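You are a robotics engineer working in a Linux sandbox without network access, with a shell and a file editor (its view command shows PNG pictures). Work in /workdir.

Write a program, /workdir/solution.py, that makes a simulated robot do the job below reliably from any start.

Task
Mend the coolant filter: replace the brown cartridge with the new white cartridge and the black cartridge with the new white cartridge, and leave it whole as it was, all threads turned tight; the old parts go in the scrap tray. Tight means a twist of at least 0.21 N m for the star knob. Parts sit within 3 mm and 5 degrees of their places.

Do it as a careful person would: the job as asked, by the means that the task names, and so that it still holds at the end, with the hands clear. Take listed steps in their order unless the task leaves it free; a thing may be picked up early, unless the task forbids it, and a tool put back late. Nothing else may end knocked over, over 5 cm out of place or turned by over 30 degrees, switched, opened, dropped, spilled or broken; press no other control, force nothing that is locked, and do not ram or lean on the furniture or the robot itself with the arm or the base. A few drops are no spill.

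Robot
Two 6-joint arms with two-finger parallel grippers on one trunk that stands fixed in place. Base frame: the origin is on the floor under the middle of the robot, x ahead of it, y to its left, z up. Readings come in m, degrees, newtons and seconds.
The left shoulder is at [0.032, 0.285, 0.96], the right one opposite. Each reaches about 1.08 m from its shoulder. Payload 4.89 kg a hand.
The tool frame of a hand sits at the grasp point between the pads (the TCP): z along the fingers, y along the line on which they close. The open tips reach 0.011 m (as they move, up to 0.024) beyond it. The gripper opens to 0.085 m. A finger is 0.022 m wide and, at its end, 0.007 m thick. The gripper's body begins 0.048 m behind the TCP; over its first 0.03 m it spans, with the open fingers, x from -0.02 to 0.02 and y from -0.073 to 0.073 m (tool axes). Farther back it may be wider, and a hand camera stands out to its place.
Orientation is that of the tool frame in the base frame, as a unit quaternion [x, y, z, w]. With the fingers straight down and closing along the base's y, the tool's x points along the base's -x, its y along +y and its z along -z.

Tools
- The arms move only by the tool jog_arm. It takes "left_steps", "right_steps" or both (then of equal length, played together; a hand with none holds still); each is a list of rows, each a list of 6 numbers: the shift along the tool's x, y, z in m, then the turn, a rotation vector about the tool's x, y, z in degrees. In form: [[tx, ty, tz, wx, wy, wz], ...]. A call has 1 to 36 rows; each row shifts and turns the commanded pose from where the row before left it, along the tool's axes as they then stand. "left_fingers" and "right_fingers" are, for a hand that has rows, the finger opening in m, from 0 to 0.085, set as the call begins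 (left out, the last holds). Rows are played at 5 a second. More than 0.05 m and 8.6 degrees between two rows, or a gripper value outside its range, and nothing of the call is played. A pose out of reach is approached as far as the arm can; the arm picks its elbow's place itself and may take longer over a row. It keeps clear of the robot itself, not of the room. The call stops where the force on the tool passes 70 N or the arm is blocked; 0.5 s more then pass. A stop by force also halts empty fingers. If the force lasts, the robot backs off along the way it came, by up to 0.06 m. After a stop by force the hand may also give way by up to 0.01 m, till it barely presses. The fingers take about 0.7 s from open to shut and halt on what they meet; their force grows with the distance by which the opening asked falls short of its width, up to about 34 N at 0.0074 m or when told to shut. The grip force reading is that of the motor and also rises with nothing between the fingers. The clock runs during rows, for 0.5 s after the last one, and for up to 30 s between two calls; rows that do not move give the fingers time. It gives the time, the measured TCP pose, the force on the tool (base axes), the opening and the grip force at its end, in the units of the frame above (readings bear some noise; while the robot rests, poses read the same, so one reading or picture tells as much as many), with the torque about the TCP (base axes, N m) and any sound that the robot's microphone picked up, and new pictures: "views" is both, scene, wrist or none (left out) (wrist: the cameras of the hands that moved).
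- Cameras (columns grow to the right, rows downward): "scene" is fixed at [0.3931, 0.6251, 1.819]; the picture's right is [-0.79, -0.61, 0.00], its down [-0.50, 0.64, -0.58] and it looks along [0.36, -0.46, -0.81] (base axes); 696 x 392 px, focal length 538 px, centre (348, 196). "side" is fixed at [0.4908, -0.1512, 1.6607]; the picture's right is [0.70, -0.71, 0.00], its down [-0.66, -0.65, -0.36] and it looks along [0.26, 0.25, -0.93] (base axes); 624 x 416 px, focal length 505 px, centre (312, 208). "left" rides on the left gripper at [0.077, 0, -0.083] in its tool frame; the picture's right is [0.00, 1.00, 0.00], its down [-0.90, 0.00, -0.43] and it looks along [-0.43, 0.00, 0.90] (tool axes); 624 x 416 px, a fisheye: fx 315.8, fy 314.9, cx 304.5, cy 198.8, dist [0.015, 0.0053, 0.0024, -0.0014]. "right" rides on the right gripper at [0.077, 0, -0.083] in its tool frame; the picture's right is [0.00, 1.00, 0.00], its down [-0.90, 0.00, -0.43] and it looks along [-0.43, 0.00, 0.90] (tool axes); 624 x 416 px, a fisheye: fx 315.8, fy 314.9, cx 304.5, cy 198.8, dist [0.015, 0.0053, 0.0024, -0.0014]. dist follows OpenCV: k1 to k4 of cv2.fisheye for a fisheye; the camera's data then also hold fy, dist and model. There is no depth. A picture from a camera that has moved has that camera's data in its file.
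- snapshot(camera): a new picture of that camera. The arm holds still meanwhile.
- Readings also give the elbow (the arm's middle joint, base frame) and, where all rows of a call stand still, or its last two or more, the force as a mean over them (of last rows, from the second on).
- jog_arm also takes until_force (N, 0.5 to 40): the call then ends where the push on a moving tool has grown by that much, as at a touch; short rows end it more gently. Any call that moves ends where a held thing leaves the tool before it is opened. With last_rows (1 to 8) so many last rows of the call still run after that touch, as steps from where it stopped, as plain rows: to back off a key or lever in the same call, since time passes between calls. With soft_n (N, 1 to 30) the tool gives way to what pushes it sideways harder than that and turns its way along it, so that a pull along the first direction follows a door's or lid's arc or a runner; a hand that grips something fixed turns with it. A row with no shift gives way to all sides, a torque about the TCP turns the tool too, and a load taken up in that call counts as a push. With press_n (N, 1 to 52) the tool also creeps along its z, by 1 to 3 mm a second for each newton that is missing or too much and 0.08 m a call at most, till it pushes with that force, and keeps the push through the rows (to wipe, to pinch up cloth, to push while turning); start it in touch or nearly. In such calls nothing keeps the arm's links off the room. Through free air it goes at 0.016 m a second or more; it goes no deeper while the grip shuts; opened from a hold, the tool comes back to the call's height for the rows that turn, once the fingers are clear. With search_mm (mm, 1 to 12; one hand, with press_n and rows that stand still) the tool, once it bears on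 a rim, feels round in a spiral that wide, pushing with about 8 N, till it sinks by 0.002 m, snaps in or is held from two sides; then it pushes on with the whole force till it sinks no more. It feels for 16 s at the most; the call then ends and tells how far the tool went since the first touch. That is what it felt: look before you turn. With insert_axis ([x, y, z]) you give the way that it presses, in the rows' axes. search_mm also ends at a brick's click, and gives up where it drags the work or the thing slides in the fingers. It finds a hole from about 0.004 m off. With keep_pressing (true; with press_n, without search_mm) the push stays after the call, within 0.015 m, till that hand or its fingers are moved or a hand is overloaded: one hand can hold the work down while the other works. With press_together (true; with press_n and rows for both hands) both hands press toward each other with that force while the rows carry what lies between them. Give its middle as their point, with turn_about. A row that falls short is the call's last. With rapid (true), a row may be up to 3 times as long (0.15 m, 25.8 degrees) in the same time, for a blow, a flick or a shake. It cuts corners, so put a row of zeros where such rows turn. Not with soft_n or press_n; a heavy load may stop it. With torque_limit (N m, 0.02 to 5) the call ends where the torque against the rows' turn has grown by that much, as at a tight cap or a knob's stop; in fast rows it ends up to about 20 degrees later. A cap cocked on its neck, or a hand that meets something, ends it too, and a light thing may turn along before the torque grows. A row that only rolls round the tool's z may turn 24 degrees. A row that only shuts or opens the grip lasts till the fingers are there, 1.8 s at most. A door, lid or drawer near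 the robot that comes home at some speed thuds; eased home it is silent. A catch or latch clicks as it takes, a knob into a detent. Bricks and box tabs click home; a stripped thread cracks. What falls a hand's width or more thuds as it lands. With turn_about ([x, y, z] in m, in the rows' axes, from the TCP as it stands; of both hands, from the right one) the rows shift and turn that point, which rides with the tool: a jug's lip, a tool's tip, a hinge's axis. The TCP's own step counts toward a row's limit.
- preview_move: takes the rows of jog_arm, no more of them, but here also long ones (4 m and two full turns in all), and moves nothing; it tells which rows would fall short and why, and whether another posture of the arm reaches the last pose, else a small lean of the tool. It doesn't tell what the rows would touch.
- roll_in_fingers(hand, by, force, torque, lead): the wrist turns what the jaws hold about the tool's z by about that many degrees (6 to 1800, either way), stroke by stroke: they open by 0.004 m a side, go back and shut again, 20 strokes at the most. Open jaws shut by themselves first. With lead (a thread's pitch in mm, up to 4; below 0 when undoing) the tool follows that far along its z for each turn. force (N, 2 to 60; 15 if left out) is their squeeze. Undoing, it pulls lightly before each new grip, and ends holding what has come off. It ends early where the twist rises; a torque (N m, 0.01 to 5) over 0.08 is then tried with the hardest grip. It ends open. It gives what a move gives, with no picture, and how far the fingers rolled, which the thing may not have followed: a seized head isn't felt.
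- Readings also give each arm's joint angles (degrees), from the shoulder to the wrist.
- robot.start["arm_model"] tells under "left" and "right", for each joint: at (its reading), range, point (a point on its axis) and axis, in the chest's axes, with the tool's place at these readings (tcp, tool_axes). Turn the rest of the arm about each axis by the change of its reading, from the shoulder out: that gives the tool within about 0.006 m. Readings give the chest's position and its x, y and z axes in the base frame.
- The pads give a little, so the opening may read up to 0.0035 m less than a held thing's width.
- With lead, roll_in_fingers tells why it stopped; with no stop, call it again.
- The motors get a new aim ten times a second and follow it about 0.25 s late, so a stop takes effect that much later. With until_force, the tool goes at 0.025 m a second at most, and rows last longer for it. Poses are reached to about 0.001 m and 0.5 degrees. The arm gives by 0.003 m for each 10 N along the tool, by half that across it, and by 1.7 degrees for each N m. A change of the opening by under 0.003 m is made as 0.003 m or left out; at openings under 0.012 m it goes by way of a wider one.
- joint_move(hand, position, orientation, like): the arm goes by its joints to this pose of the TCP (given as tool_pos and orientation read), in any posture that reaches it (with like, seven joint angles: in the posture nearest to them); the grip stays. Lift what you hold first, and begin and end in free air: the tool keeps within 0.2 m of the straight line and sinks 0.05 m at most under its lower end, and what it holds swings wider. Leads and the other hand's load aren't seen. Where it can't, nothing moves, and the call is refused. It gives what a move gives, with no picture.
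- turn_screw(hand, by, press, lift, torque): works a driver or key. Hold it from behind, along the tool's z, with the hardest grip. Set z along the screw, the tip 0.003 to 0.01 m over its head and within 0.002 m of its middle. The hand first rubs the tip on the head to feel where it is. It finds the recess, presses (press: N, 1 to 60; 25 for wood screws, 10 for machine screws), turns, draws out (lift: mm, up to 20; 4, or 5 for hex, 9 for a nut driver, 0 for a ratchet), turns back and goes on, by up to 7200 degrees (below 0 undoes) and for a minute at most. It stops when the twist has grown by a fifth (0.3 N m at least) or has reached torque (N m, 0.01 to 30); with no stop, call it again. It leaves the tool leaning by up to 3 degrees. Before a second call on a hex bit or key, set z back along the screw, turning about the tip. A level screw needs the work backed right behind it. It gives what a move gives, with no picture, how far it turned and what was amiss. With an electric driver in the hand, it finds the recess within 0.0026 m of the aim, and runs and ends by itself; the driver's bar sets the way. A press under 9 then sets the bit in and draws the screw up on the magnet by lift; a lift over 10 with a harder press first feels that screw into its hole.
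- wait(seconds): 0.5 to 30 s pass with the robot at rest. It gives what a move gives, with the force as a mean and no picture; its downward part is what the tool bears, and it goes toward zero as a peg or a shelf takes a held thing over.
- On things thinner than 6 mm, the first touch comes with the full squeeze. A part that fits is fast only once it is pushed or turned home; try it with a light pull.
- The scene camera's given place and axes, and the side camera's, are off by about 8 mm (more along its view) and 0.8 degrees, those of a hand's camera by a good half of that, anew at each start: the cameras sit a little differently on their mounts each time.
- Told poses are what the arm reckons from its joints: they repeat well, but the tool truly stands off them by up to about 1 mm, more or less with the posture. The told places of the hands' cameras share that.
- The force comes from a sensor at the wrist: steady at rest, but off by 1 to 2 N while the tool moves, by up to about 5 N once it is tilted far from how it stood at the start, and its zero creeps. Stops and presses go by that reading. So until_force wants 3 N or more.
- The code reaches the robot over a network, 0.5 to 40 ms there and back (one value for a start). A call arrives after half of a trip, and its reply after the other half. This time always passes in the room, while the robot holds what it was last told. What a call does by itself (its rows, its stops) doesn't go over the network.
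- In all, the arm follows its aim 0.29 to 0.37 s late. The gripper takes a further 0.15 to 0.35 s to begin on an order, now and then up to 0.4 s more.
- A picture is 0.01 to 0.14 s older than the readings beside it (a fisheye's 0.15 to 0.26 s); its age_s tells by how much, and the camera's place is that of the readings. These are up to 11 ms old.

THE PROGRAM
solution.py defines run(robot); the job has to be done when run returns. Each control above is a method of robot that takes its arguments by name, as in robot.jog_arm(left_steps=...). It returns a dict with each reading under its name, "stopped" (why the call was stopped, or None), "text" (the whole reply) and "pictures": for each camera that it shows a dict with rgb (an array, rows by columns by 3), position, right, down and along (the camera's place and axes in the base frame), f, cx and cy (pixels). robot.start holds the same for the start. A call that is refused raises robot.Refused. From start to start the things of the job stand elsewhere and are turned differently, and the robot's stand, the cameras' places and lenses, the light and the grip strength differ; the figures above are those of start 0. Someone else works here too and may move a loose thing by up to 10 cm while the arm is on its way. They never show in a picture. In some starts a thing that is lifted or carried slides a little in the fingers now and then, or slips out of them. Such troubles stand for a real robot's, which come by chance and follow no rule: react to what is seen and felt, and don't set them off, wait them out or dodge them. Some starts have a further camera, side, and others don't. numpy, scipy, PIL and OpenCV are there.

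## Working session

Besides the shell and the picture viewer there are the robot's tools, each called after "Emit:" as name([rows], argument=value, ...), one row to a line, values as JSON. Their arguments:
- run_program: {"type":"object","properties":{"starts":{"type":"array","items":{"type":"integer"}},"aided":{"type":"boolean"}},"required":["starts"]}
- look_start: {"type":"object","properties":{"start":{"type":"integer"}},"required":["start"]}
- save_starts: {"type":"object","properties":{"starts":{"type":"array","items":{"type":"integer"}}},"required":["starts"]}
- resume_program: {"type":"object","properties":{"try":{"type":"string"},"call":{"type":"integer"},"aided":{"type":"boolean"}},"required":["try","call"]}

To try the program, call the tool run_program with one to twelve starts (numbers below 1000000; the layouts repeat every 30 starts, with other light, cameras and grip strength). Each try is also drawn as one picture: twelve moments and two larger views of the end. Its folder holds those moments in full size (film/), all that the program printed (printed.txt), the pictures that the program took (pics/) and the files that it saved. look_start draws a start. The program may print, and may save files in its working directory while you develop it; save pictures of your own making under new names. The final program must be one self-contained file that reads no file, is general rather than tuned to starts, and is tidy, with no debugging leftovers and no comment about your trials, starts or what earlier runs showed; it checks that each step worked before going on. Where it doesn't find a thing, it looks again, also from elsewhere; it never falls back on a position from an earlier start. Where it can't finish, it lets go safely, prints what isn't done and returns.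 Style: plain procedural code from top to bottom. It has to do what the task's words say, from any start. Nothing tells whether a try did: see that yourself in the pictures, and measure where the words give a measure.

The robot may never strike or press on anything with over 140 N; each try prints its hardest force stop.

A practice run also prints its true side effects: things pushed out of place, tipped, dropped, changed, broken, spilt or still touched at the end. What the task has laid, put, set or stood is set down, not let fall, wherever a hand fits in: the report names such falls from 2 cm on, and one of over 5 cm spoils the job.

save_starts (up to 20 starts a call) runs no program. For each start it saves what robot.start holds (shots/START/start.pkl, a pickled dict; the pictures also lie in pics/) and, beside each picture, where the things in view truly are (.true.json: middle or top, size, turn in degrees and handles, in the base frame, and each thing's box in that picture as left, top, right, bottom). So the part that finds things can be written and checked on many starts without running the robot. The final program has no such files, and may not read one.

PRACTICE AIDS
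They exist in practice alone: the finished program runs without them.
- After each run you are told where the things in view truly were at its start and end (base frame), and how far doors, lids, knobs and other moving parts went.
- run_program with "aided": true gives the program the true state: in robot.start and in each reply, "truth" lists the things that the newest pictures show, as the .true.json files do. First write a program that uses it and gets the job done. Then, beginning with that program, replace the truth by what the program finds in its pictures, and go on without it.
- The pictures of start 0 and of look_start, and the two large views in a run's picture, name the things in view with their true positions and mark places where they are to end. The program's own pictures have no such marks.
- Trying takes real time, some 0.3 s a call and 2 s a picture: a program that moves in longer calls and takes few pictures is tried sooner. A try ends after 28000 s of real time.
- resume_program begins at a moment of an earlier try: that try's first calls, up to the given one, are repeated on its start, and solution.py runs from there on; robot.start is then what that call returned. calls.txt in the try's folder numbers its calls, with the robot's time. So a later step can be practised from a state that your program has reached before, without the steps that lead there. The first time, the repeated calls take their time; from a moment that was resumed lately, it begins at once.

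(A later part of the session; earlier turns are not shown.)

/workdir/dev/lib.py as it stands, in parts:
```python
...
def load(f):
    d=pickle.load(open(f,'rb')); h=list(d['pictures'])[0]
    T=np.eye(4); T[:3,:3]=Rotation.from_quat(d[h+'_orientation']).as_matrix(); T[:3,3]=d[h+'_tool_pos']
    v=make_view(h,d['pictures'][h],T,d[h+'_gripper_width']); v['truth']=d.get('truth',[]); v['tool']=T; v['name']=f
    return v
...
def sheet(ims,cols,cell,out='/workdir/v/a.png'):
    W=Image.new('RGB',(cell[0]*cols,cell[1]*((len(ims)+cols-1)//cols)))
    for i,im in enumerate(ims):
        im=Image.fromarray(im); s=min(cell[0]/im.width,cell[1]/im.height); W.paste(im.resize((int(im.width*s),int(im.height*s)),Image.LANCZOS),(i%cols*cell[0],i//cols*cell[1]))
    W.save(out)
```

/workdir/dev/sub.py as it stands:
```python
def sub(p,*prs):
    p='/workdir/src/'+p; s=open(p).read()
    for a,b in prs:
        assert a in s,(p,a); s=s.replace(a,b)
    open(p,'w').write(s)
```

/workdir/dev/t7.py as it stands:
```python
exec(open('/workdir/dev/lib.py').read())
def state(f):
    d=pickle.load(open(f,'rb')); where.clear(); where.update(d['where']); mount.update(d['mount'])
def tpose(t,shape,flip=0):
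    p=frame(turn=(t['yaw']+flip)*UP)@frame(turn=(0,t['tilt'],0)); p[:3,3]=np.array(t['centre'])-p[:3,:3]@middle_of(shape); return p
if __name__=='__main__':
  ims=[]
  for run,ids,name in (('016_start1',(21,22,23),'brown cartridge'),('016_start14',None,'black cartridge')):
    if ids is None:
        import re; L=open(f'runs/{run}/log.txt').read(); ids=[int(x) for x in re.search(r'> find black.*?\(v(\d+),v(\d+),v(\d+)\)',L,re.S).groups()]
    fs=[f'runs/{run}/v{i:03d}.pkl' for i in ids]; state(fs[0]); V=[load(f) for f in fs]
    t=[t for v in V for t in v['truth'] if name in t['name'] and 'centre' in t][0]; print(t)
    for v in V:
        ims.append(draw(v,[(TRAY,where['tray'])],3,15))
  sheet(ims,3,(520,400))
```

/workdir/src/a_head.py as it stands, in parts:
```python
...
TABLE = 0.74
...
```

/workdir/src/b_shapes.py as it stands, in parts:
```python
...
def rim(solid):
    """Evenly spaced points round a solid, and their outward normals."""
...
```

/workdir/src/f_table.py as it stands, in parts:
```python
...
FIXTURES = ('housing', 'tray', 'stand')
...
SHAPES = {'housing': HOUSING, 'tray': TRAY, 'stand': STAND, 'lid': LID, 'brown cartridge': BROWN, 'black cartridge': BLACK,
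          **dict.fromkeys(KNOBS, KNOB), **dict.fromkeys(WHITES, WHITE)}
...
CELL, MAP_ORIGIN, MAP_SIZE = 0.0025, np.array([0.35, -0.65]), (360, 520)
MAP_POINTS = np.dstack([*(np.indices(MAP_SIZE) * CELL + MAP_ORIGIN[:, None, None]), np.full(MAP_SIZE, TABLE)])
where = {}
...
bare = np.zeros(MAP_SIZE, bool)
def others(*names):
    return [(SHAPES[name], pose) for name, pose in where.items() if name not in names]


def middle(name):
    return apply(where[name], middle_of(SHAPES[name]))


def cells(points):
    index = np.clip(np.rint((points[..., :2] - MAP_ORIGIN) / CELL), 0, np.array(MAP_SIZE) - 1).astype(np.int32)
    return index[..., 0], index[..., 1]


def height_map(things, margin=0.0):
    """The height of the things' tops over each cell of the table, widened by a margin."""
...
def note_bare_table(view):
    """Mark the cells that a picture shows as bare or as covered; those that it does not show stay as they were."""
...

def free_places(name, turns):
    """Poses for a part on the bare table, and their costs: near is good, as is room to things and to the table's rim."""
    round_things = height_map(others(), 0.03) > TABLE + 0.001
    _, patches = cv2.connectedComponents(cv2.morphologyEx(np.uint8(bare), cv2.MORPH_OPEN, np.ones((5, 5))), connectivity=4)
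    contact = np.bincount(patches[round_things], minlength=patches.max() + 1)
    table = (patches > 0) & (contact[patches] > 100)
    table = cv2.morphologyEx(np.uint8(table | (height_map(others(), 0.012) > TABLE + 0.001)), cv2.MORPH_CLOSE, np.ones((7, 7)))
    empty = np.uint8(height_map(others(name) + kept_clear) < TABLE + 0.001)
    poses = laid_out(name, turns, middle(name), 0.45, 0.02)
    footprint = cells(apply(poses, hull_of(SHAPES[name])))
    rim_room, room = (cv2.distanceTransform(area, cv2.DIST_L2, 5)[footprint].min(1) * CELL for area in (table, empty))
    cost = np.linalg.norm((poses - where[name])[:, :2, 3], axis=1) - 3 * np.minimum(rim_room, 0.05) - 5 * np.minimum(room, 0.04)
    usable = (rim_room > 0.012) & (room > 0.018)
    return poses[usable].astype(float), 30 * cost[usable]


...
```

View /workdir/runs/019_start6/film.png

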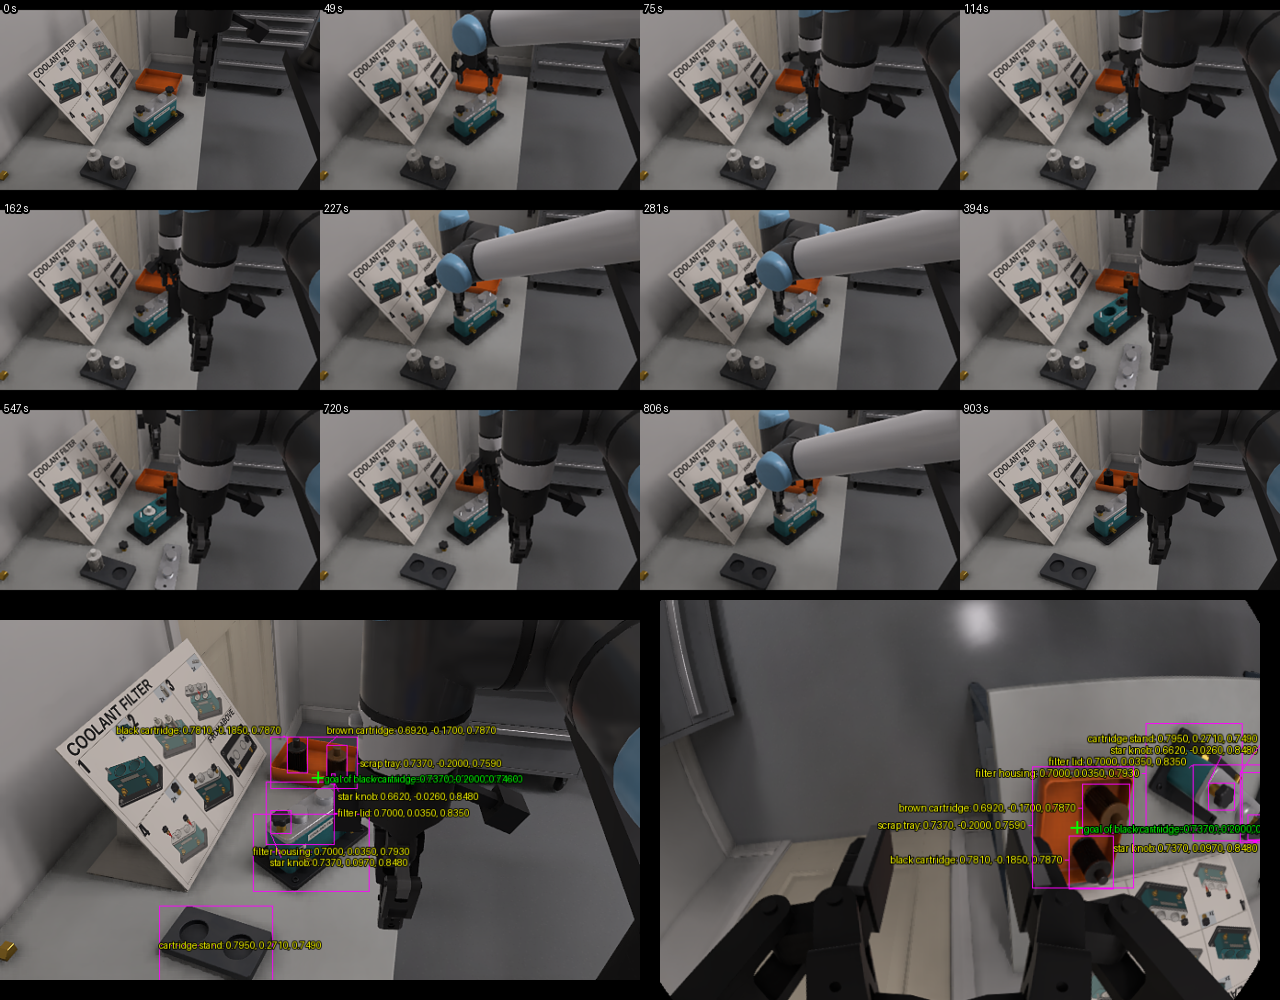

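```bash
cd /workdir && python3 - <<'E'
exec(open('/workdir/dev/sub.py').read())
sub('f_table.py',
('''def free_places(name, turns):
    """Poses for a part on the bare table, and their costs: near is good, as is room to things and to the table's rim."""
    round_things = height_map(others(), 0.03) > TABLE + 0.001
    _, patches = cv2.connectedComponents(cv2.morphologyEx(np.uint8(bare), cv2.MORPH_OPEN, np.ones((5, 5))), connectivity=4)
    contact = np.bincount(patches[round_things], minlength=patches.max() + 1)
    table = (patches > 0) & (contact[patches] > 100)
    table = cv2.morphologyEx(np.uint8(table | (height_map(others(), 0.012) > TABLE + 0.001)), cv2.MORPH_CLOSE, np.ones((7, 7)))
''','''def known_table():
    """The cells that are known to be table: under the things, or seen bare in one piece with their surroundings."""
    under, around = (height_map(others(), margin) > TABLE + 0.001 for margin in (0.012, 0.03))
    plain = cv2.morphologyEx(np.uint8(bare), cv2.MORPH_OPEN, np.ones((5, 5)))
    _, patches = cv2.connectedComponents(plain, connectivity=4)
    contact = np.bincount(patches[around], minlength=patches.max() + 1)
    return cv2.morphologyEx(np.uint8(under | (patches > 0) & (contact[patches] > 100)), cv2.MORPH_CLOSE, np.ones((7, 7)))


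def backdrop():
    """A height map that takes all wide unknown ground behind the housing for a board that leans away, as the leaflet does."""
    behind = MAP_POINTS[..., 0] > (where['housing'][0, 3] + 0.1 if 'housing' in where else np.inf)
    unknown = cv2.morphologyEx(np.uint8(behind & (known_table() == 0)), cv2.MORPH_OPEN, np.ones((25, 25)))
    return TABLE + np.minimum(1.4 * CELL * cv2.distanceTransform(unknown, cv2.DIST_L2, 5), 0.27)


def free_places(name, turns):
    """Poses for a part on the bare table, and their costs: near is good, as is room to things and to the table's rim."""
    table = known_table()
'''))
E
cat > dev/bare.py <<'E'
exec(open('/workdir/dev/t7.py').read().split("if __name__")[0])
ims=[]
for arg in sys.argv[1:]:
    run,n=arg.split(':'); bare.fill(False)
    for f in sorted(glob.glob(f'runs/{run}/v*.pkl'))[:int(n)]: state(f); note_bare_table(load(f))
    im=np.zeros((*MAP_SIZE,3),np.uint8); im[bare]=(70,70,70); im[known_table()>0]=(190,190,190); b=backdrop()-TABLE
    im[...,0]=np.where(b>0,120+b*500,im[...,0]); im[height_map(others())>TABLE+.001]=(0,120,200)
    for x in np.arange(0.4,1.25,0.1): im[int((x-0.35)/CELL),::6]=(0,255,0)
    ims.append(np.ascontiguousarray(im[::-1,::-1]))
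sheet(ims,3,(520,360))
E
python3 dev/bare.py 019_start6:8 019_start6:40 019_start8:9 019_start8:27 017_start29:13 018_start5:9 018_start5:38 018_start10:9 019_start9:40
```

```text
(no output)
```

View /workdir/v/a.png

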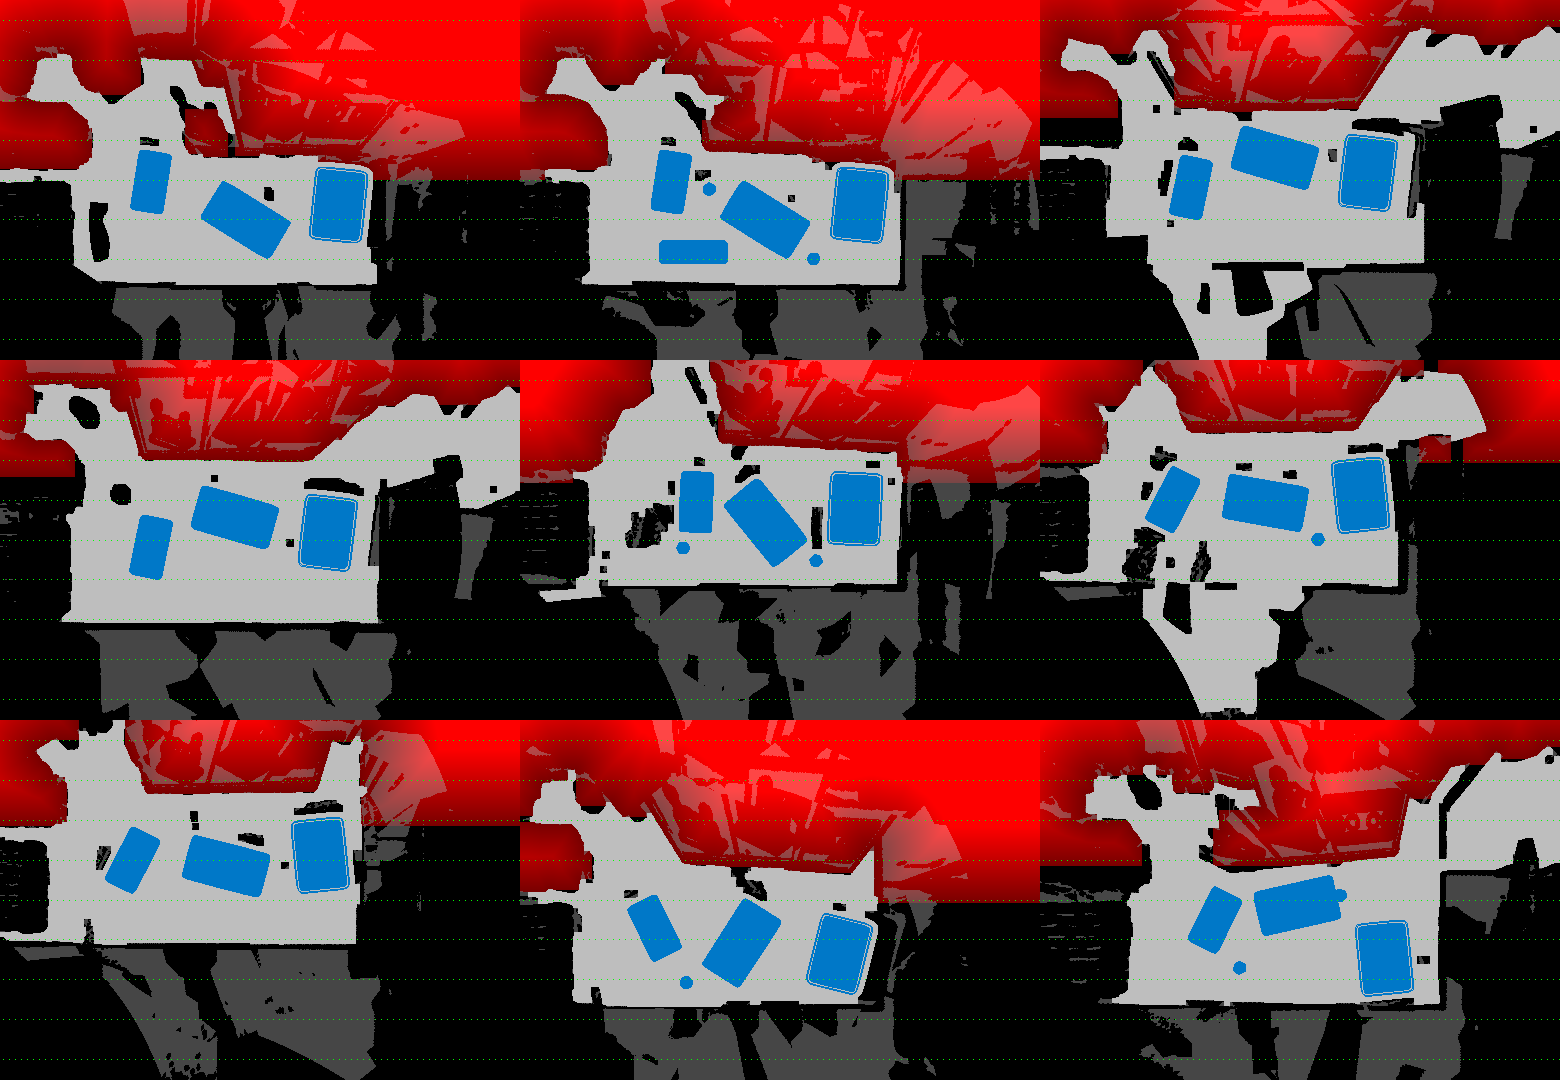

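```bash
cd /workdir && cat > dev/t16.py <<'E'
exec(open('/workdir/dev/t7.py').read().split("if __name__")[0])
import os
for run in sorted(glob.glob('runs/01[6-9]*')):
    bare.fill(False); out=[]
    fs=sorted(glob.glob(f'{run}/v*.pkl'))
    for i,f in enumerate(fs[:14]):
        state(f); note_bare_table(load(f))
        if i in (7,13):
            under=height_map(others(),0.012)>TABLE+.001
            lo,hi=sorted(cells(middle(n))[1] for n in ('tray','stand'))
            gaps=cv2.dilate(np.uint8(~bare),np.ones((3,1)))[:,lo:hi]*~under[:,lo:hi]
            share=gaps.sum(1)/np.maximum((~under[:,lo:hi]).sum(1),1)
            first=np.flatnonzero((height_map([(SHAPES[n],where[n]) for n in FIXTURES])>TABLE+.001).any(1))[0]
            k=np.flatnonzero(share[:first]>0.45); k=k[-1] if len(k) else 0
            out.append(f"front{0.35+first*CELL:.3f} edge{0.35+k*CELL:.3f} peak{share[max(k-5,0):k+1].max():.2f} before{share[k+4:first].max() if first>k+4 else 0:.2f}")
    print(run,*out,sep=' | ')
E
python3 dev/t16.py
```

```text
runs/016_start1 | front0.712 edge0.645 peak1.00 before0.00 | front0.712 edge0.642 peak1.00 before0.00
runs/016_start10 | front0.565 edge0.540 peak1.00 before0.00 | front0.565 edge0.537 peak1.00 before0.09
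runs/016_start12 | front0.633 edge0.588 peak1.00 before0.02 | front0.633 edge0.585 peak1.00 before0.00
runs/016_start14 | front0.642 edge0.593 peak1.00 before0.00 | front0.642 edge0.588 peak1.00 before0.05
runs/016_start20 | front0.665 edge0.588 peak1.00 before0.02 | front0.665 edge0.590 peak1.00 before0.02
runs/016_start26 | front0.712 edge0.637 peak0.99 before0.11 | front0.712 edge0.642 peak1.00 before0.11
runs/016_start28 | front0.708 edge0.688 peak1.00 before0.02 | front0.708 edge0.685 peak1.00 before0.00
runs/016_start29 | front0.735 edge0.690 peak0.97 before0.01
runs/016_start5 | front0.815 edge0.693 peak0.97 before0.12 | front0.815 edge0.693 peak1.00 before0.15
runs/016_start7 | front0.730 edge0.705 peak0.80 before0.22 | front0.730 edge0.693 peak1.00 before0.14
runs/017_start1 | front0.722 edge0.645 peak1.00 before0.13 | front0.712 edge0.640 peak1.00 before0.00
runs/017_start10 | front0.562 edge0.540 peak1.00 before0.00 | front0.562 edge0.537 peak1.00 before0.09
runs/017_start26 | front0.712 edge0.637 peak1.00 before0.08 | front0.712 edge0.642 peak1.00 before0.09
runs/017_start28 | front0.708 edge0.682 peak1.00 before0.18 | front0.708 edge0.688 peak1.00 before0.04
runs/017_start29 | front0.732 edge0.690 peak0.97 before0.01 | front0.732 edge0.688 peak1.00 before0.01
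runs/017_start5 | front0.815 edge0.693 peak0.95 before0.12 | front0.815 edge0.693 peak1.00 before0.07
runs/018_start1 | front0.712 edge0.642 peak1.00 before0.00 | front0.712 edge0.640 peak1.00 before0.00
runs/018_start10 | front0.562 edge0.540 peak1.00 before0.00 | front0.562 edge0.542 peak1.00 before0.00
runs/018_start26 | front0.712 edge0.637 peak1.00 before0.09 | front0.712 edge0.640 peak1.00 before0.09
runs/018_start5 | front0.815 edge0.693 peak0.96 before0.12 | front0.815 edge0.693 peak1.00 before0.02
runs/019_start0 | front0.667 edge0.590 peak1.00 before0.04 | front0.667 edge0.593 peak1.00 before0.07
runs/019_start2 | front0.702 edge0.642 peak1.00 before0.04 | front0.702 edge0.640 peak1.00 before0.04
runs/019_start4 | front0.730 edge0.642 peak1.00 before0.04 | front0.730 edge0.637 peak1.00 before0.04
runs/019_start6 | front0.603 edge0.537 peak1.00 before0.08 | front0.603 edge0.537 peak1.00 before0.00
runs/019_start8 | front0.708 edge0.580 peak1.00 before0.21 | front0.700 edge0.593 peak1.00 before0.03
runs/019_start9 | front0.557 edge0.545 peak1.00 before0.01 | front0.557 edge0.537 peak1.00 before0.01
```

```bash
cd /workdir && wc -l src/* && cat mk.sh && cat src/a_head.py src/b_shapes.py
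```

```text
   64 src/a_head.py
  129 src/b_shapes.py
  133 src/c_pictures.py
  130 src/d_search.py
  120 src/e_arms.py
  163 src/f_table.py
  205 src/g_look.py
  276 src/h_handle.py
  225 src/i_job.py
 1445 total
#!/bin/bash
# ./mk.sh            -> clean solution.py ;  ./mk.sh dev/log.py [more] -> with instrumentation
cd /workdir; cat src/*.py "$@" > solution.py; python3 -m py_compile solution.py && wc -l solution.py
"""Replace both cartridges of the coolant filter, working from the wrist cameras and the wrist force."""
from collections import namedtuple
from functools import lru_cache

import cv2
import numpy as np
from scipy.spatial.transform import Rotation

TABLE = 0.74
UP = np.array([0.0, 0.0, 1.0])


# ---------------------------------------------------------------- frames

def frame(place=(0, 0, 0), turn=(0, 0, 0)):
    """A 4 x 4 pose from a place (m) and a rotation vector (degrees)."""
    pose = np.eye(4)
    pose[:3, :3] = Rotation.from_rotvec(turn, degrees=True).as_matrix()
    pose[:3, 3] = place
    return pose


def apply(poses, points):
    """Points carried by one pose, or by each of many."""
    places = poses[:3, 3] if poses.ndim == 2 else poses[..., None, :3, 3]
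    return points @ np.swapaxes(poses[..., :3, :3], -1, -2) + places


def nudged(pose, change):
    """The pose shifted (m) and turned about its own origin (degrees), both in base axes."""
    result = frame(pose[:3, 3] + change[:3], change[3:])
    result[:3, :3] = result[:3, :3] @ pose[:3, :3]
    return result


def lifted(pose, height):
    return frame(height * UP) @ pose


def unit(vectors):
    return vectors / (np.linalg.norm(vectors, axis=-1, keepdims=True) + 1e-12)


def heading(pose):
    return np.degrees(np.arctan2(pose[1, 0], pose[0, 0]))


def tilt(poses):
    return np.degrees(np.arccos(np.clip(poses[..., 2, 2], -1, 1)))


def gap(pose, other):
    return np.linalg.norm((pose - other)[:3, 3])


def about_the_same(pose, other):
    return gap(pose, other) < 0.008 and np.abs(pose - other)[:3, :3].max() < 0.15


def turned(angles):
    """Poses at the origin, turned about the upright axis."""
    return np.array([frame(turn=angle * UP) for angle in angles])


# ---------------------------------------------------------------- shapes of the parts

Solid = namedtuple('Solid', 'x half_x half_y corner low high lobes wall ends side')


def slab(length, width, corner, low, high, ends=None, side=None, x=0.0, lobes=0.0, wall=0.0):
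    """An upright prism with rounded corners, given in mm, with the colours of its ends and of its side."""
    return Solid(*(v / 1000 for v in (x, length / 2, width / 2, corner, low, high, lobes, wall)), ends, side)


def disc(diameter, low, high, ends=None, side=None, **more):
    return slab(diameter, diameter, diameter / 2, low, high, ends, side, **more)


def pair(diameter, low, high, x):
    return disc(diameter, low, high, x=-x), disc(diameter, low, high, x=x)


def cartridge_shape(cap, pleats):
    return disc(42, 0, 3, cap), disc(40.7, 3, 61, side=pleats), disc(42, 61, 64, cap), disc(15.7, 64, 82, cap)


def mounted(shape, seat):
    """A shape as it stands on a seat of a larger thing."""
    return tuple(s._replace(x=s.x + seat[0, 3], low=s.low + seat[2, 3], high=s.high + seat[2, 3]) for s in shape)


HOUSING = (slab(200.3, 110.2, 8, 0, 10, 'black'), slab(170, 58, 10, 10, 82, 'teal', 'teal'),
           *pair(8, 82, 106, 72), *pair(50, 82, 82, 32))
LID = (slab(170, 58, 10, 0, 10, 'metal'), *pair(34, 10, 23.3, 32), *pair(30, 26, 26, 32), *pair(10, 10, 10, 72),
       *pair(22, 0, 0.01, 32), *pair(9, 0, 0.01, 72))
KNOB = (disc(16, 0, 19.2, 'brass', 'brass', wall=4), disc(8, 0, 0.01), disc(31.6, 19.2, 30, 'black', 'black', lobes=3))
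STAND = (slab(149.5, 80, 6, 0, 17.5, 'black'),)
TRAY = (slab(166, 116, 6, 6, 6, 'orange'), slab(175.5, 125.5, 10, 0, 38, side='orange', wall=4),
        slab(180, 130, 12.5, 35.5, 35.5, wall=3))
WHITE, BROWN, BLACK = (cartridge_shape(*c) for c in (('white', 'grey'), ('brown', 'umber'), ('black', 'soot')))

LID_SEAT = frame((0, 0, 0.082))
KNOB_SEATS = [frame((x, 0, 0.092)) for x in (-0.072, 0.072)]
BORES = [frame((x, 0, 0.018)) for x in (-0.032, 0.032)]
SOCKETS = [frame((x, 0, 0.007)) for x in (-0.038, 0.038)]
TRAY_FLOOR, BORE_DEPTH, STUD_HEIGHT, THREAD_LENGTH, PITCH = 0.006, 0.064, 0.024, 0.007, 0.00125


@lru_cache(None)
def rim(solid):
    """Evenly spaced points round a solid, and their outward normals."""
    angle = np.linspace(0, 2 * np.pi, 400, endpoint=False) + np.pi / 400
    way = np.c_[np.cos(angle), np.sin(angle)]
    radius = solid.corner - solid.lobes * np.sin(3 * angle) ** 2
    ring = way * radius[:, None] + np.sign(way) * [solid.half_x - solid.corner, solid.half_y - solid.corner]
    ring = np.r_[ring, ring[:1]] + [solid.x, 0]
    run = np.r_[0, np.cumsum(np.linalg.norm(np.diff(ring, axis=0), axis=1))]
    count = 60 if solid.lobes else int(np.clip(run[-1] / 0.003, 24, 130))
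    points = np.c_[[np.interp(np.arange(count) * run[-1] / count, run, ring[:, k]) for k in (0, 1)]].T
    along = unit(np.roll(points, -1, 0) - np.roll(points, 1, 0))
    return np.c_[points, np.zeros(count)], np.c_[along[:, 1], -along[:, 0], np.zeros(count)]


def corners(solid):
    ring = rim(solid)[0]
    return np.r_[ring + solid.low * UP, ring + solid.high * UP]


@lru_cache(None)
def hull_of(shape):
    """A sparse set of points that bound the shape."""
    return np.concatenate([corners(s)[::3] for s in shape if s.high > s.low])


def distance_to(shape, points):
    """Signed distance from points, given in the shape's frame, to the shape."""
    nearest = np.full(points.shape[:-1], np.inf)
    for s in shape:
        dx = np.abs(points[..., 0] - s.x) - s.half_x + s.corner
        dy = np.abs(points[..., 1]) - s.half_y + s.corner
        side = np.hypot(np.maximum(dx, 0), np.maximum(dy, 0)) + np.minimum(np.maximum(dx, dy), 0) - s.corner
        side = np.maximum(side, -side - s.wall) if s.wall else side
        end = np.maximum(s.low - points[..., 2], points[..., 2] - s.high)
        nearest = np.minimum(nearest, np.maximum(side + 0.7 * s.lobes, end))
    return nearest


def in_sight(points, eye, blockers):
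    """Which points the eye sees past the blockers, a list of (shape, pose) that begins with the points' own."""
    rays = points[:, None] + unit(eye - points)[:, None] * np.r_[0.0012, 0.003:0.1:0.004, 0.1:0.18:0.007][:, None]
    seen = np.ones(len(points), bool)
    for k, (shape, pose) in enumerate(blockers):
        seen &= distance_to(shape, apply(np.linalg.inv(pose), rays)).min(1) > (0.003 if k and shape == TRAY else -0.0004)
    return seen


def outline(shape, eye):
    """The edge points that face an eye, with their directions, all in the shape's frame."""
    points, ways = [], []
    for s in shape:
        ring, normal = rim(s)
        facing = np.sum((eye - ring) * normal, 1)
        for level, open_end in {s.low: eye[2] < s.low, s.high: eye[2] > s.high}.items():
            keep = (facing > 0) | open_end
            points.append(ring[keep] + level * UP)
            ways.append(np.cross(UP, normal[keep]))
        levels = np.arange(s.low + 0.002, s.high - 0.001, 0.003)
        for k in np.flatnonzero((facing * np.roll(facing, 1) < 0)):
            points.append(ring[k if abs(facing[k]) < abs(facing[k - 1]) else k - 1] + levels[:, None] * UP)
            ways.append(np.tile(UP, (len(levels), 1)))
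    return np.concatenate(points), np.concatenate(ways)


def faces(shape, eye):
    """Points on the coloured faces that are turned to an eye, fewer on slanting ones, with their colours' names."""
    points, colours = [], []
    for s in shape:
        ring, normal = (a[::3] for a in rim(s))
        if s.ends:
            level = s.high if eye[2] > (s.low + s.high) / 2 else s.low
            every = round(1 / max(abs(unit(eye - level * UP)[2]), 0.2))
            for share in (0.25,) if s.wall else (0.25, 0.6):
                points.append((ring - normal * share * min(s.half_x, s.half_y) + level * UP)[::every])
                colours += [s.ends] * len(points[-1])
        if s.side:
            keep = np.sum(unit((eye - ring) * [1, 1, 0]) * normal, 1) > 0.4
            keep &= np.abs(unit(eye - ring)[:, 2]) < 0.97
            for share in np.linspace(0.15, 0.85, 8 if s.half_x < 0.03 < s.high - s.low else 3):
                points.append(ring[keep] + (s.low + share * (s.high - s.low)) * UP)
                colours += [s.side] * int(keep.sum())
    return np.concatenate(points), np.array(colours)
```

```bash
cd /workdir && cat src/c_pictures.py src/d_search.py
```

```text
# ---------------------------------------------------------------- pictures

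mount = {'left': np.eye(4), 'right': np.eye(4)}


def camera_of(view):
    return view['camera'] @ mount[view['hand']]


def project(view, points, camera=None):
    """Pixels of base-frame points in a fisheye picture."""
    camera = camera_of(view) if camera is None else camera
    local = (points - camera[:3, 3].astype(points.dtype)) @ camera[:3, :3].astype(points.dtype)
    radius = np.hypot(local[..., 0], local[..., 1]) + 1e-9
    angle = np.minimum(np.arctan2(radius, local[..., 2]), 1.5)
    square, (k1, k2, k3, k4) = angle * angle, view['dist']
    scale = angle * (1 + square * (k1 + square * (k2 + square * (k3 + square * k4)))) / radius
    return local[..., :2] * scale[..., None] * view['focal'] + view['centre']


def sample(image, pixels):
    """Interpolated values at a two-dimensional array of pixels; zero outside the picture."""
    return cv2.remap(image, pixels.astype(np.float32), None, cv2.INTER_LINEAR)


def fingertip(opening):
    """How far the fingertips reach beyond the TCP."""
    return np.sqrt(0.05715 ** 2 - (opening / 2 - 0.005) ** 2) - 0.0329


def finger_mask(view, tool, opening):
    """1 where the picture shows the room, 0 where it shows the gripper or the lens's rim."""
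    clear = np.zeros(view['rgb'].shape[:2], np.uint8)
    cv2.circle(clear, view['centre'].astype(int), 340, 1, -1)
    clear[:3] = clear[-3:] = clear[:, :3] = clear[:, -3:] = 0
    inner, tip = opening / 2, fingertip(opening)
    pad = [(0.011, inner, inner + 0.008, tip), (0.011, inner, inner + 0.014, tip - 0.036)]
    lever = [(0.012, inner + 0.004, inner + 0.026, tip - 0.036), (0.02, 0.008, 0.07, -0.062)]
    palm = [(0.034, 0.0, 0.07, -0.062), (0.0, 0.0, 0.07, -0.045)]
    for side in (-1, 1):
        for piece in (pad, lever, palm):
            points = np.array([(sx * x, side * y, z) for x, *ys, z in piece for y in ys for sx in (-1, 1)])
            chords = points[:, None, None] + (points[None] - points[:, None])[:, :, None] * [[0], [0.25], [0.5]]
            pixels = project(view, apply(tool, chords.reshape(-1, 3)))
            cv2.fillConvexPoly(clear, cv2.convexHull(pixels.astype(np.int32)), 0)
    return cv2.erode(clear, np.ones((5, 5), np.uint8)).astype(np.float32)


def make_view(hand, picture, tool, opening):
    """A picture with its camera, its colours relative to the table's, and its gradients."""
    camera = np.eye(4)
    camera[:3, :3] = Rotation.from_matrix(np.c_[picture['right'], picture['down'], picture['along']]).as_matrix()
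    camera[:3, 3] = picture['position']
    view = {'hand': hand, 'camera': camera, 'rgb': np.asarray(picture['rgb']), 'dist': [float(k) for k in picture['dist']],
            'focal': np.float32([picture['f'], picture['fy']]), 'centre': np.float32([picture['cx'], picture['cy']])}
    view['clear'] = finger_mask(view, tool, opening)
    smooth = cv2.GaussianBlur(view['rgb'].astype(np.float32), (0, 0), 0.9)
    shown = smooth[::4, ::4][view['clear'][::4, ::4] > 0]
    shown = shown[np.ptp(shown, axis=1) < 0.25 * shown.max(1)]
    low, high = np.percentile(shown.sum(1), [60, 85])
    table = np.median(shown[(shown.sum(1) >= low) & (shown.sum(1) <= high)], axis=0)
    view['colour'] = smooth / table
    view['slope'] = [cv2.Sobel(view['colour'], cv2.CV_32F, k, 1 - k, scale=1 / 8) for k in (1, 0)]
    return view


# ---------------------------------------------------------------- fitting a shape to pictures

def seen_edges(view, shape, pose, others):
    """The shape's edge points (in its own frame) that a picture should show, with their normals in the picture."""
    eye = camera_of(view)[:3, 3]
    points, ways = outline(shape, apply(np.linalg.inv(pose), eye))
    pixels = project(view, apply(pose, points))
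    along = project(view, apply(pose, points + 0.001 * ways)) - pixels
    keep = (sample(view['clear'], pixels[None])[0] > 0.9) & (np.linalg.norm(along, axis=1) > 0.2)
    keep[keep] = in_sight(apply(pose, points[keep]), eye, [(shape, pose), *others])
    return points[keep], unit(along[keep][:, ::-1] * [1, -1])


def match_edges(view, pixels, normals, reach):
    """Offset along each normal to the likeliest edge within reach (px), and that edge's weight from 0 to 1."""
    offsets = np.arange(-reach - 1, reach + 1.1, 0.5)
    line = pixels[:, None] + normals[:, None] * offsets[:, None]
    gx, gy = (sample(slope, line) for slope in view['slope'])
    nx, ny = normals[:, :1, None], normals[:, 1:, None]
    across = np.linalg.norm(gx * nx + gy * ny, axis=2)
    strength = (across - 0.7 * np.linalg.norm(gy * nx - gx * ny, axis=2)) * sample(view['clear'], line)
    before, middle, after = across[:, :-2], across[:, 1:-1], across[:, 2:]
    weight = np.clip(strength[:, 1:-1] - 0.006, 0, None) * ((middle > before) & (middle >= after))
    weight = weight / (weight + 0.015)
    best = np.argmax(weight * np.exp(-(offsets[1:-1] / reach) ** 2), axis=1)
    pick = np.arange(len(best)), best
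    fine = (before[pick] - after[pick]) / np.minimum(before[pick] - 2 * middle[pick] + after[pick], -1e-9) / 4
    return offsets[1:-1][best] + np.clip(fine, -0.5, 0.5), weight[pick]


def refine(shape, pose, views, freedom, others=(), reaches=(8, 5, 3, 2, 2), calibrate=False):
    """Move a pose till the shape's edges lie on the pictures' edges.

    freedom is the expected error of the pose (three shifts in m, three turns in degrees). With calibrate, the
    mount of the camera is fitted as well.
    """
    spread = np.r_[freedom, [0.005] * 3 + [0.5] * 3] if calibrate else np.array(freedom, float)
    total = np.zeros(len(spread))
    for reach in reaches:
        slopes, offsets, weights = [], [], []
        for view in views:
            points, normals = seen_edges(view, shape, pose, others)
            if len(points) < 5:
                continue
            pixels = project(view, apply(pose, points))
            columns = []
            for change in np.diag(spread) * 0.01:
                camera = camera_of(view) @ frame(change[6:9], change[9:]) if calibrate else None
                moved = project(view, apply(nudged(pose, change[:6]), points), camera)
                columns.append(np.sum((moved - pixels) * normals, 1) / 0.01)
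            offset, weight = match_edges(view, pixels, normals, reach)
            slopes.append(np.array(columns).T), offsets.append(offset), weights.append(weight)
        if not slopes:
            break
        slopes, offsets, weights = np.concatenate(slopes), np.concatenate(offsets), np.concatenate(weights)
        step = np.zeros(len(spread))
        for width in np.geomspace(reach, 0.25 * reach, 6):
            trust = weights / (1 + ((offsets - slopes @ step) / width) ** 2) ** 2 / 2
            step = np.linalg.solve((slopes.T * trust) @ slopes + np.eye(len(spread)), (slopes.T * trust) @ offsets - total)
        total += step
        change = step * spread
        pose = nudged(pose, change[:6])
        if calibrate:
            mount[views[0]['hand']] = mount[views[0]['hand']] @ frame(change[6:9], change[9:])
    return pose


# ---------------------------------------------------------------- searching for a shape

# Ranges of log brightness, red minus green and green minus blue, all relative to the table top.
COLOURS = {'black': ((-4.0, -0.55), (-0.08, 0.08), (-0.10, 0.06)), 'metal': ((-0.5, 1.0), (-0.05, 0.05), (-0.07, 0.03)),
           'brass': ((-1.9, 0.4), (0.08, 0.32), (0.18, 0.70)), 'teal': ((-1.7, 0.1), (-0.90, -0.25), (-0.20, 0.05)),
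           'grey': ((-1.1, -0.15), (-0.03, 0.07), (-0.04, 0.06)), 'white': ((-0.1, 1.0), (-0.03, 0.06), (-0.03, 0.05)),
           'orange': ((-1.3, 0.3), (0.55, 1.30), (0.18, 0.60)), 'brown': ((-1.3, -0.2), (0.17, 0.45), (0.12, 0.38)),
           'umber': ((-2.8, -0.8), (0.10, 0.58), (0.04, 0.32)), 'soot': ((-4.0, -1.0), (-0.08, 0.55), (-0.10, 0.17))}
EDGE_SAMPLES, FACE_SAMPLES = 48, 24


def colour_match(colour, name):
    """From 0 to 1, how well colours fit the named one."""
    light = colour.mean(-1)
    traits = np.log(light + 0.05), *np.moveaxis(-np.diff(colour) / (light[..., None] + 0.15), -1, 0)
    miss = sum((np.maximum(np.maximum(low - trait, trait - high), 0) / slack) ** 2
               for trait, (low, high), slack in zip(traits, COLOURS[name], (0.2, 0.05, 0.05)))
    return np.exp(-miss)


def evidence(view):
    """A stack of maps: nearness to an edge for eight directions, then the match to each colour."""
    if 'evidence' not in view:
        gx, gy = view['slope']
        double = cv2.GaussianBlur(np.dstack([(gx * gx - gy * gy).sum(2), 2 * (gx * gy).sum(2)]), (0, 0), 1.2)
        size = np.linalg.norm(double, axis=2)
        strength = np.clip(np.sqrt(size) - 0.006, 0, None)
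        strength = strength / (strength + 0.02) * view['clear']
        maps = []
        for angle in np.arange(8) * np.pi / 4:
            aligned = np.clip(double @ np.float32([np.cos(angle), np.sin(angle)]) / (size + 1e-9), 0, None) ** 2
            near = cv2.GaussianBlur(cv2.dilate(strength * aligned, np.ones((3, 3))), (0, 0), 1.5)
            maps.append(near - 0.7 * cv2.GaussianBlur(near, (0, 0), 9))
        maps += [colour_match(view['colour'], name) - 0.5 for name in COLOURS]
        view['evidence'] = (np.array(maps) * view['clear']).astype(np.float16)
    return view['evidence']


def middle_of(shape):
    return UP * max(s.high for s in shape) / 2


@lru_cache(None)
def aspects(shape):
    """For directions all round the shape, samples of its visible edges and faces as seen from there."""
    height = np.linspace(1, -1, 200)
    turn = np.arange(200) * 2.39996
    directions = np.c_[np.sqrt(1 - height ** 2) * np.cos(turn), np.sqrt(1 - height ** 2) * np.sin(turn), height]
    shuffle, rows = np.random.default_rng(0), []
    for eye in middle_of(shape) + 0.25 * directions:
        row = []
        for (points, data), count in (outline(shape, eye), EDGE_SAMPLES), (faces(shape, eye), FACE_SAMPLES):
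            seen = in_sight(points, eye, [(shape, np.eye(4))])
            seen = np.flatnonzero(seen | ~seen.any())
            pick = shuffle.permutation(seen[np.linspace(0, len(seen) - 1, count).astype(int)])
            row += [points[pick].astype(np.float32), data[pick]]
        rows.append(row)
    edges, ways, spots, names = (np.array(column) for column in zip(*rows))
    return directions, edges, (edges + 0.002 * ways).astype(np.float32), spots, 8 + np.vectorize([*COLOURS].index)(names)


def rough_score(shape, poses, views, share):
    """How well each of many poses explains the pictures, judged by a share of the shape's samples."""
    directions, edges, ahead, spots, layers = aspects(shape)
    n, m = int(EDGE_SAMPLES * share), int(FACE_SAMPLES * share)
    table = np.concatenate([edges[:, :n], ahead[:, :n], spots[:, :m]], axis=1)
    total, count = np.zeros(len(poses)), np.full(len(poses), 0.5 * (n + m))
    for view in views:
        maps = evidence(view)
        for first in range(0, len(poses), 4000):
            part = slice(first, first + 4000)
            turns, places = poses[part, :3, :3].astype(np.float32), poses[part, None, :3, 3].astype(np.float32)
            aspect = np.argmax((((camera_of(view)[:3, 3] - places) @ turns)[:, 0] - middle_of(shape)) @ directions.T, 1)
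            pixels = project(view, table[aspect] @ turns.transpose(0, 2, 1) + places)
            along = pixels[:, n:2 * n] - pixels[:, :n]
            bins = np.rint(np.arctan2(-along[..., 0], along[..., 1]) * 8 / np.pi).astype(int) % 8
            at = np.clip(np.c_['1', pixels[:, :n], pixels[:, 2 * n:]] + 0.5, 0, np.array(maps.shape[:0:-1]) - 1).astype(int)
            values = maps[np.c_[bins, layers[aspect, :m]], at[..., 1], at[..., 0]].astype(np.float32)
            total[part] += values[:, :n].sum(1) + 0.8 * values[:, n:].sum(1)
            count[part] += view['clear'][at[..., 1], at[..., 0]].sum(1)
    return total / count


def quality(shape, pose, views, others=()):
    """From 0 to 1: the share of the shape's edges that the pictures show, times that of its colours."""
    edges, colours = [np.zeros(10)], [np.zeros(4)]
    for view in views:
        points, normals = seen_edges(view, shape, pose, others)
        if len(points):
            offset, weight = match_edges(view, project(view, apply(pose, points)), normals, 3)
            edges.append(np.minimum(2 * weight, 1) * np.exp(-(offset / 1.2) ** 2))
        eye = camera_of(view)[:3, 3]
        points, names = faces(shape, apply(np.linalg.inv(pose), eye))
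        pixels = project(view, apply(pose, points))[None]
        seen = in_sight(apply(pose, points), eye, [(shape, pose), *others]) & (sample(view['clear'], pixels)[0] > 0.9)
        colours += [colour_match(sample(view['colour'], pixels)[0, seen & (names == name)], name) for name in set(names)]
    return np.concatenate(edges).mean() * np.concatenate(colours).mean()


def best_distinct(poses, scores, count, apart):
    """Indices of the best poses that differ from each other in place or in the way up."""
    order, chosen = np.argsort(-scores), []
    while len(order) and len(chosen) < count:
        chosen.append(order[0])
        change = poses[order] - poses[order[0]]
        order = order[np.linalg.norm(change[:, :3, 3], axis=1) / apart + np.linalg.norm(change[:, :3, 2], axis=1) > 1]
    return chosen


def search(shape, poses, views, freedom, others=()):
    """The best fits of a shape that start from the given poses, as a list of (quality, pose), best first."""
    for share in (0.25, 1.0):
        scores = rough_score(shape, poses, views, share)
        keep = np.argsort(-scores)[:max(500, len(poses) // 30)]
        poses, scores = poses[keep], scores[keep]
    chance, seeds, marks = np.random.default_rng(0), [], []
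    for pose in poses[best_distinct(poses, scores, 24, 0.012)]:
        for scale in (1.0, 0.7, 0.5, 0.3):
            changes = chance.normal(size=(120, 6)) * freedom * scale * (np.arange(120) > 0)[:, None]
            trials = np.tile(pose, (120, 1, 1))
            trials[:, :3, :3] = Rotation.from_rotvec(changes[:, 3:], degrees=True).as_matrix() @ pose[:3, :3]
            trials[:, :3, 3] += changes[:, :3] + (pose[:3, :3] - trials[:, :3, :3]) @ middle_of(shape)
            scores = rough_score(shape, trials, views, 1.0)
            pose = trials[np.argmax(scores)]
        seeds.append(pose), marks.append(scores.max())
    seeds = np.array(seeds)
    fits = [refine(shape, pose, views, freedom, others, (5, 3, 2)) for pose in seeds[best_distinct(seeds, np.array(marks), 6, 0.008)]]
    return sorted(((quality(shape, pose, views, others), pose) for pose in fits), key=lambda fit: -fit[0])
```

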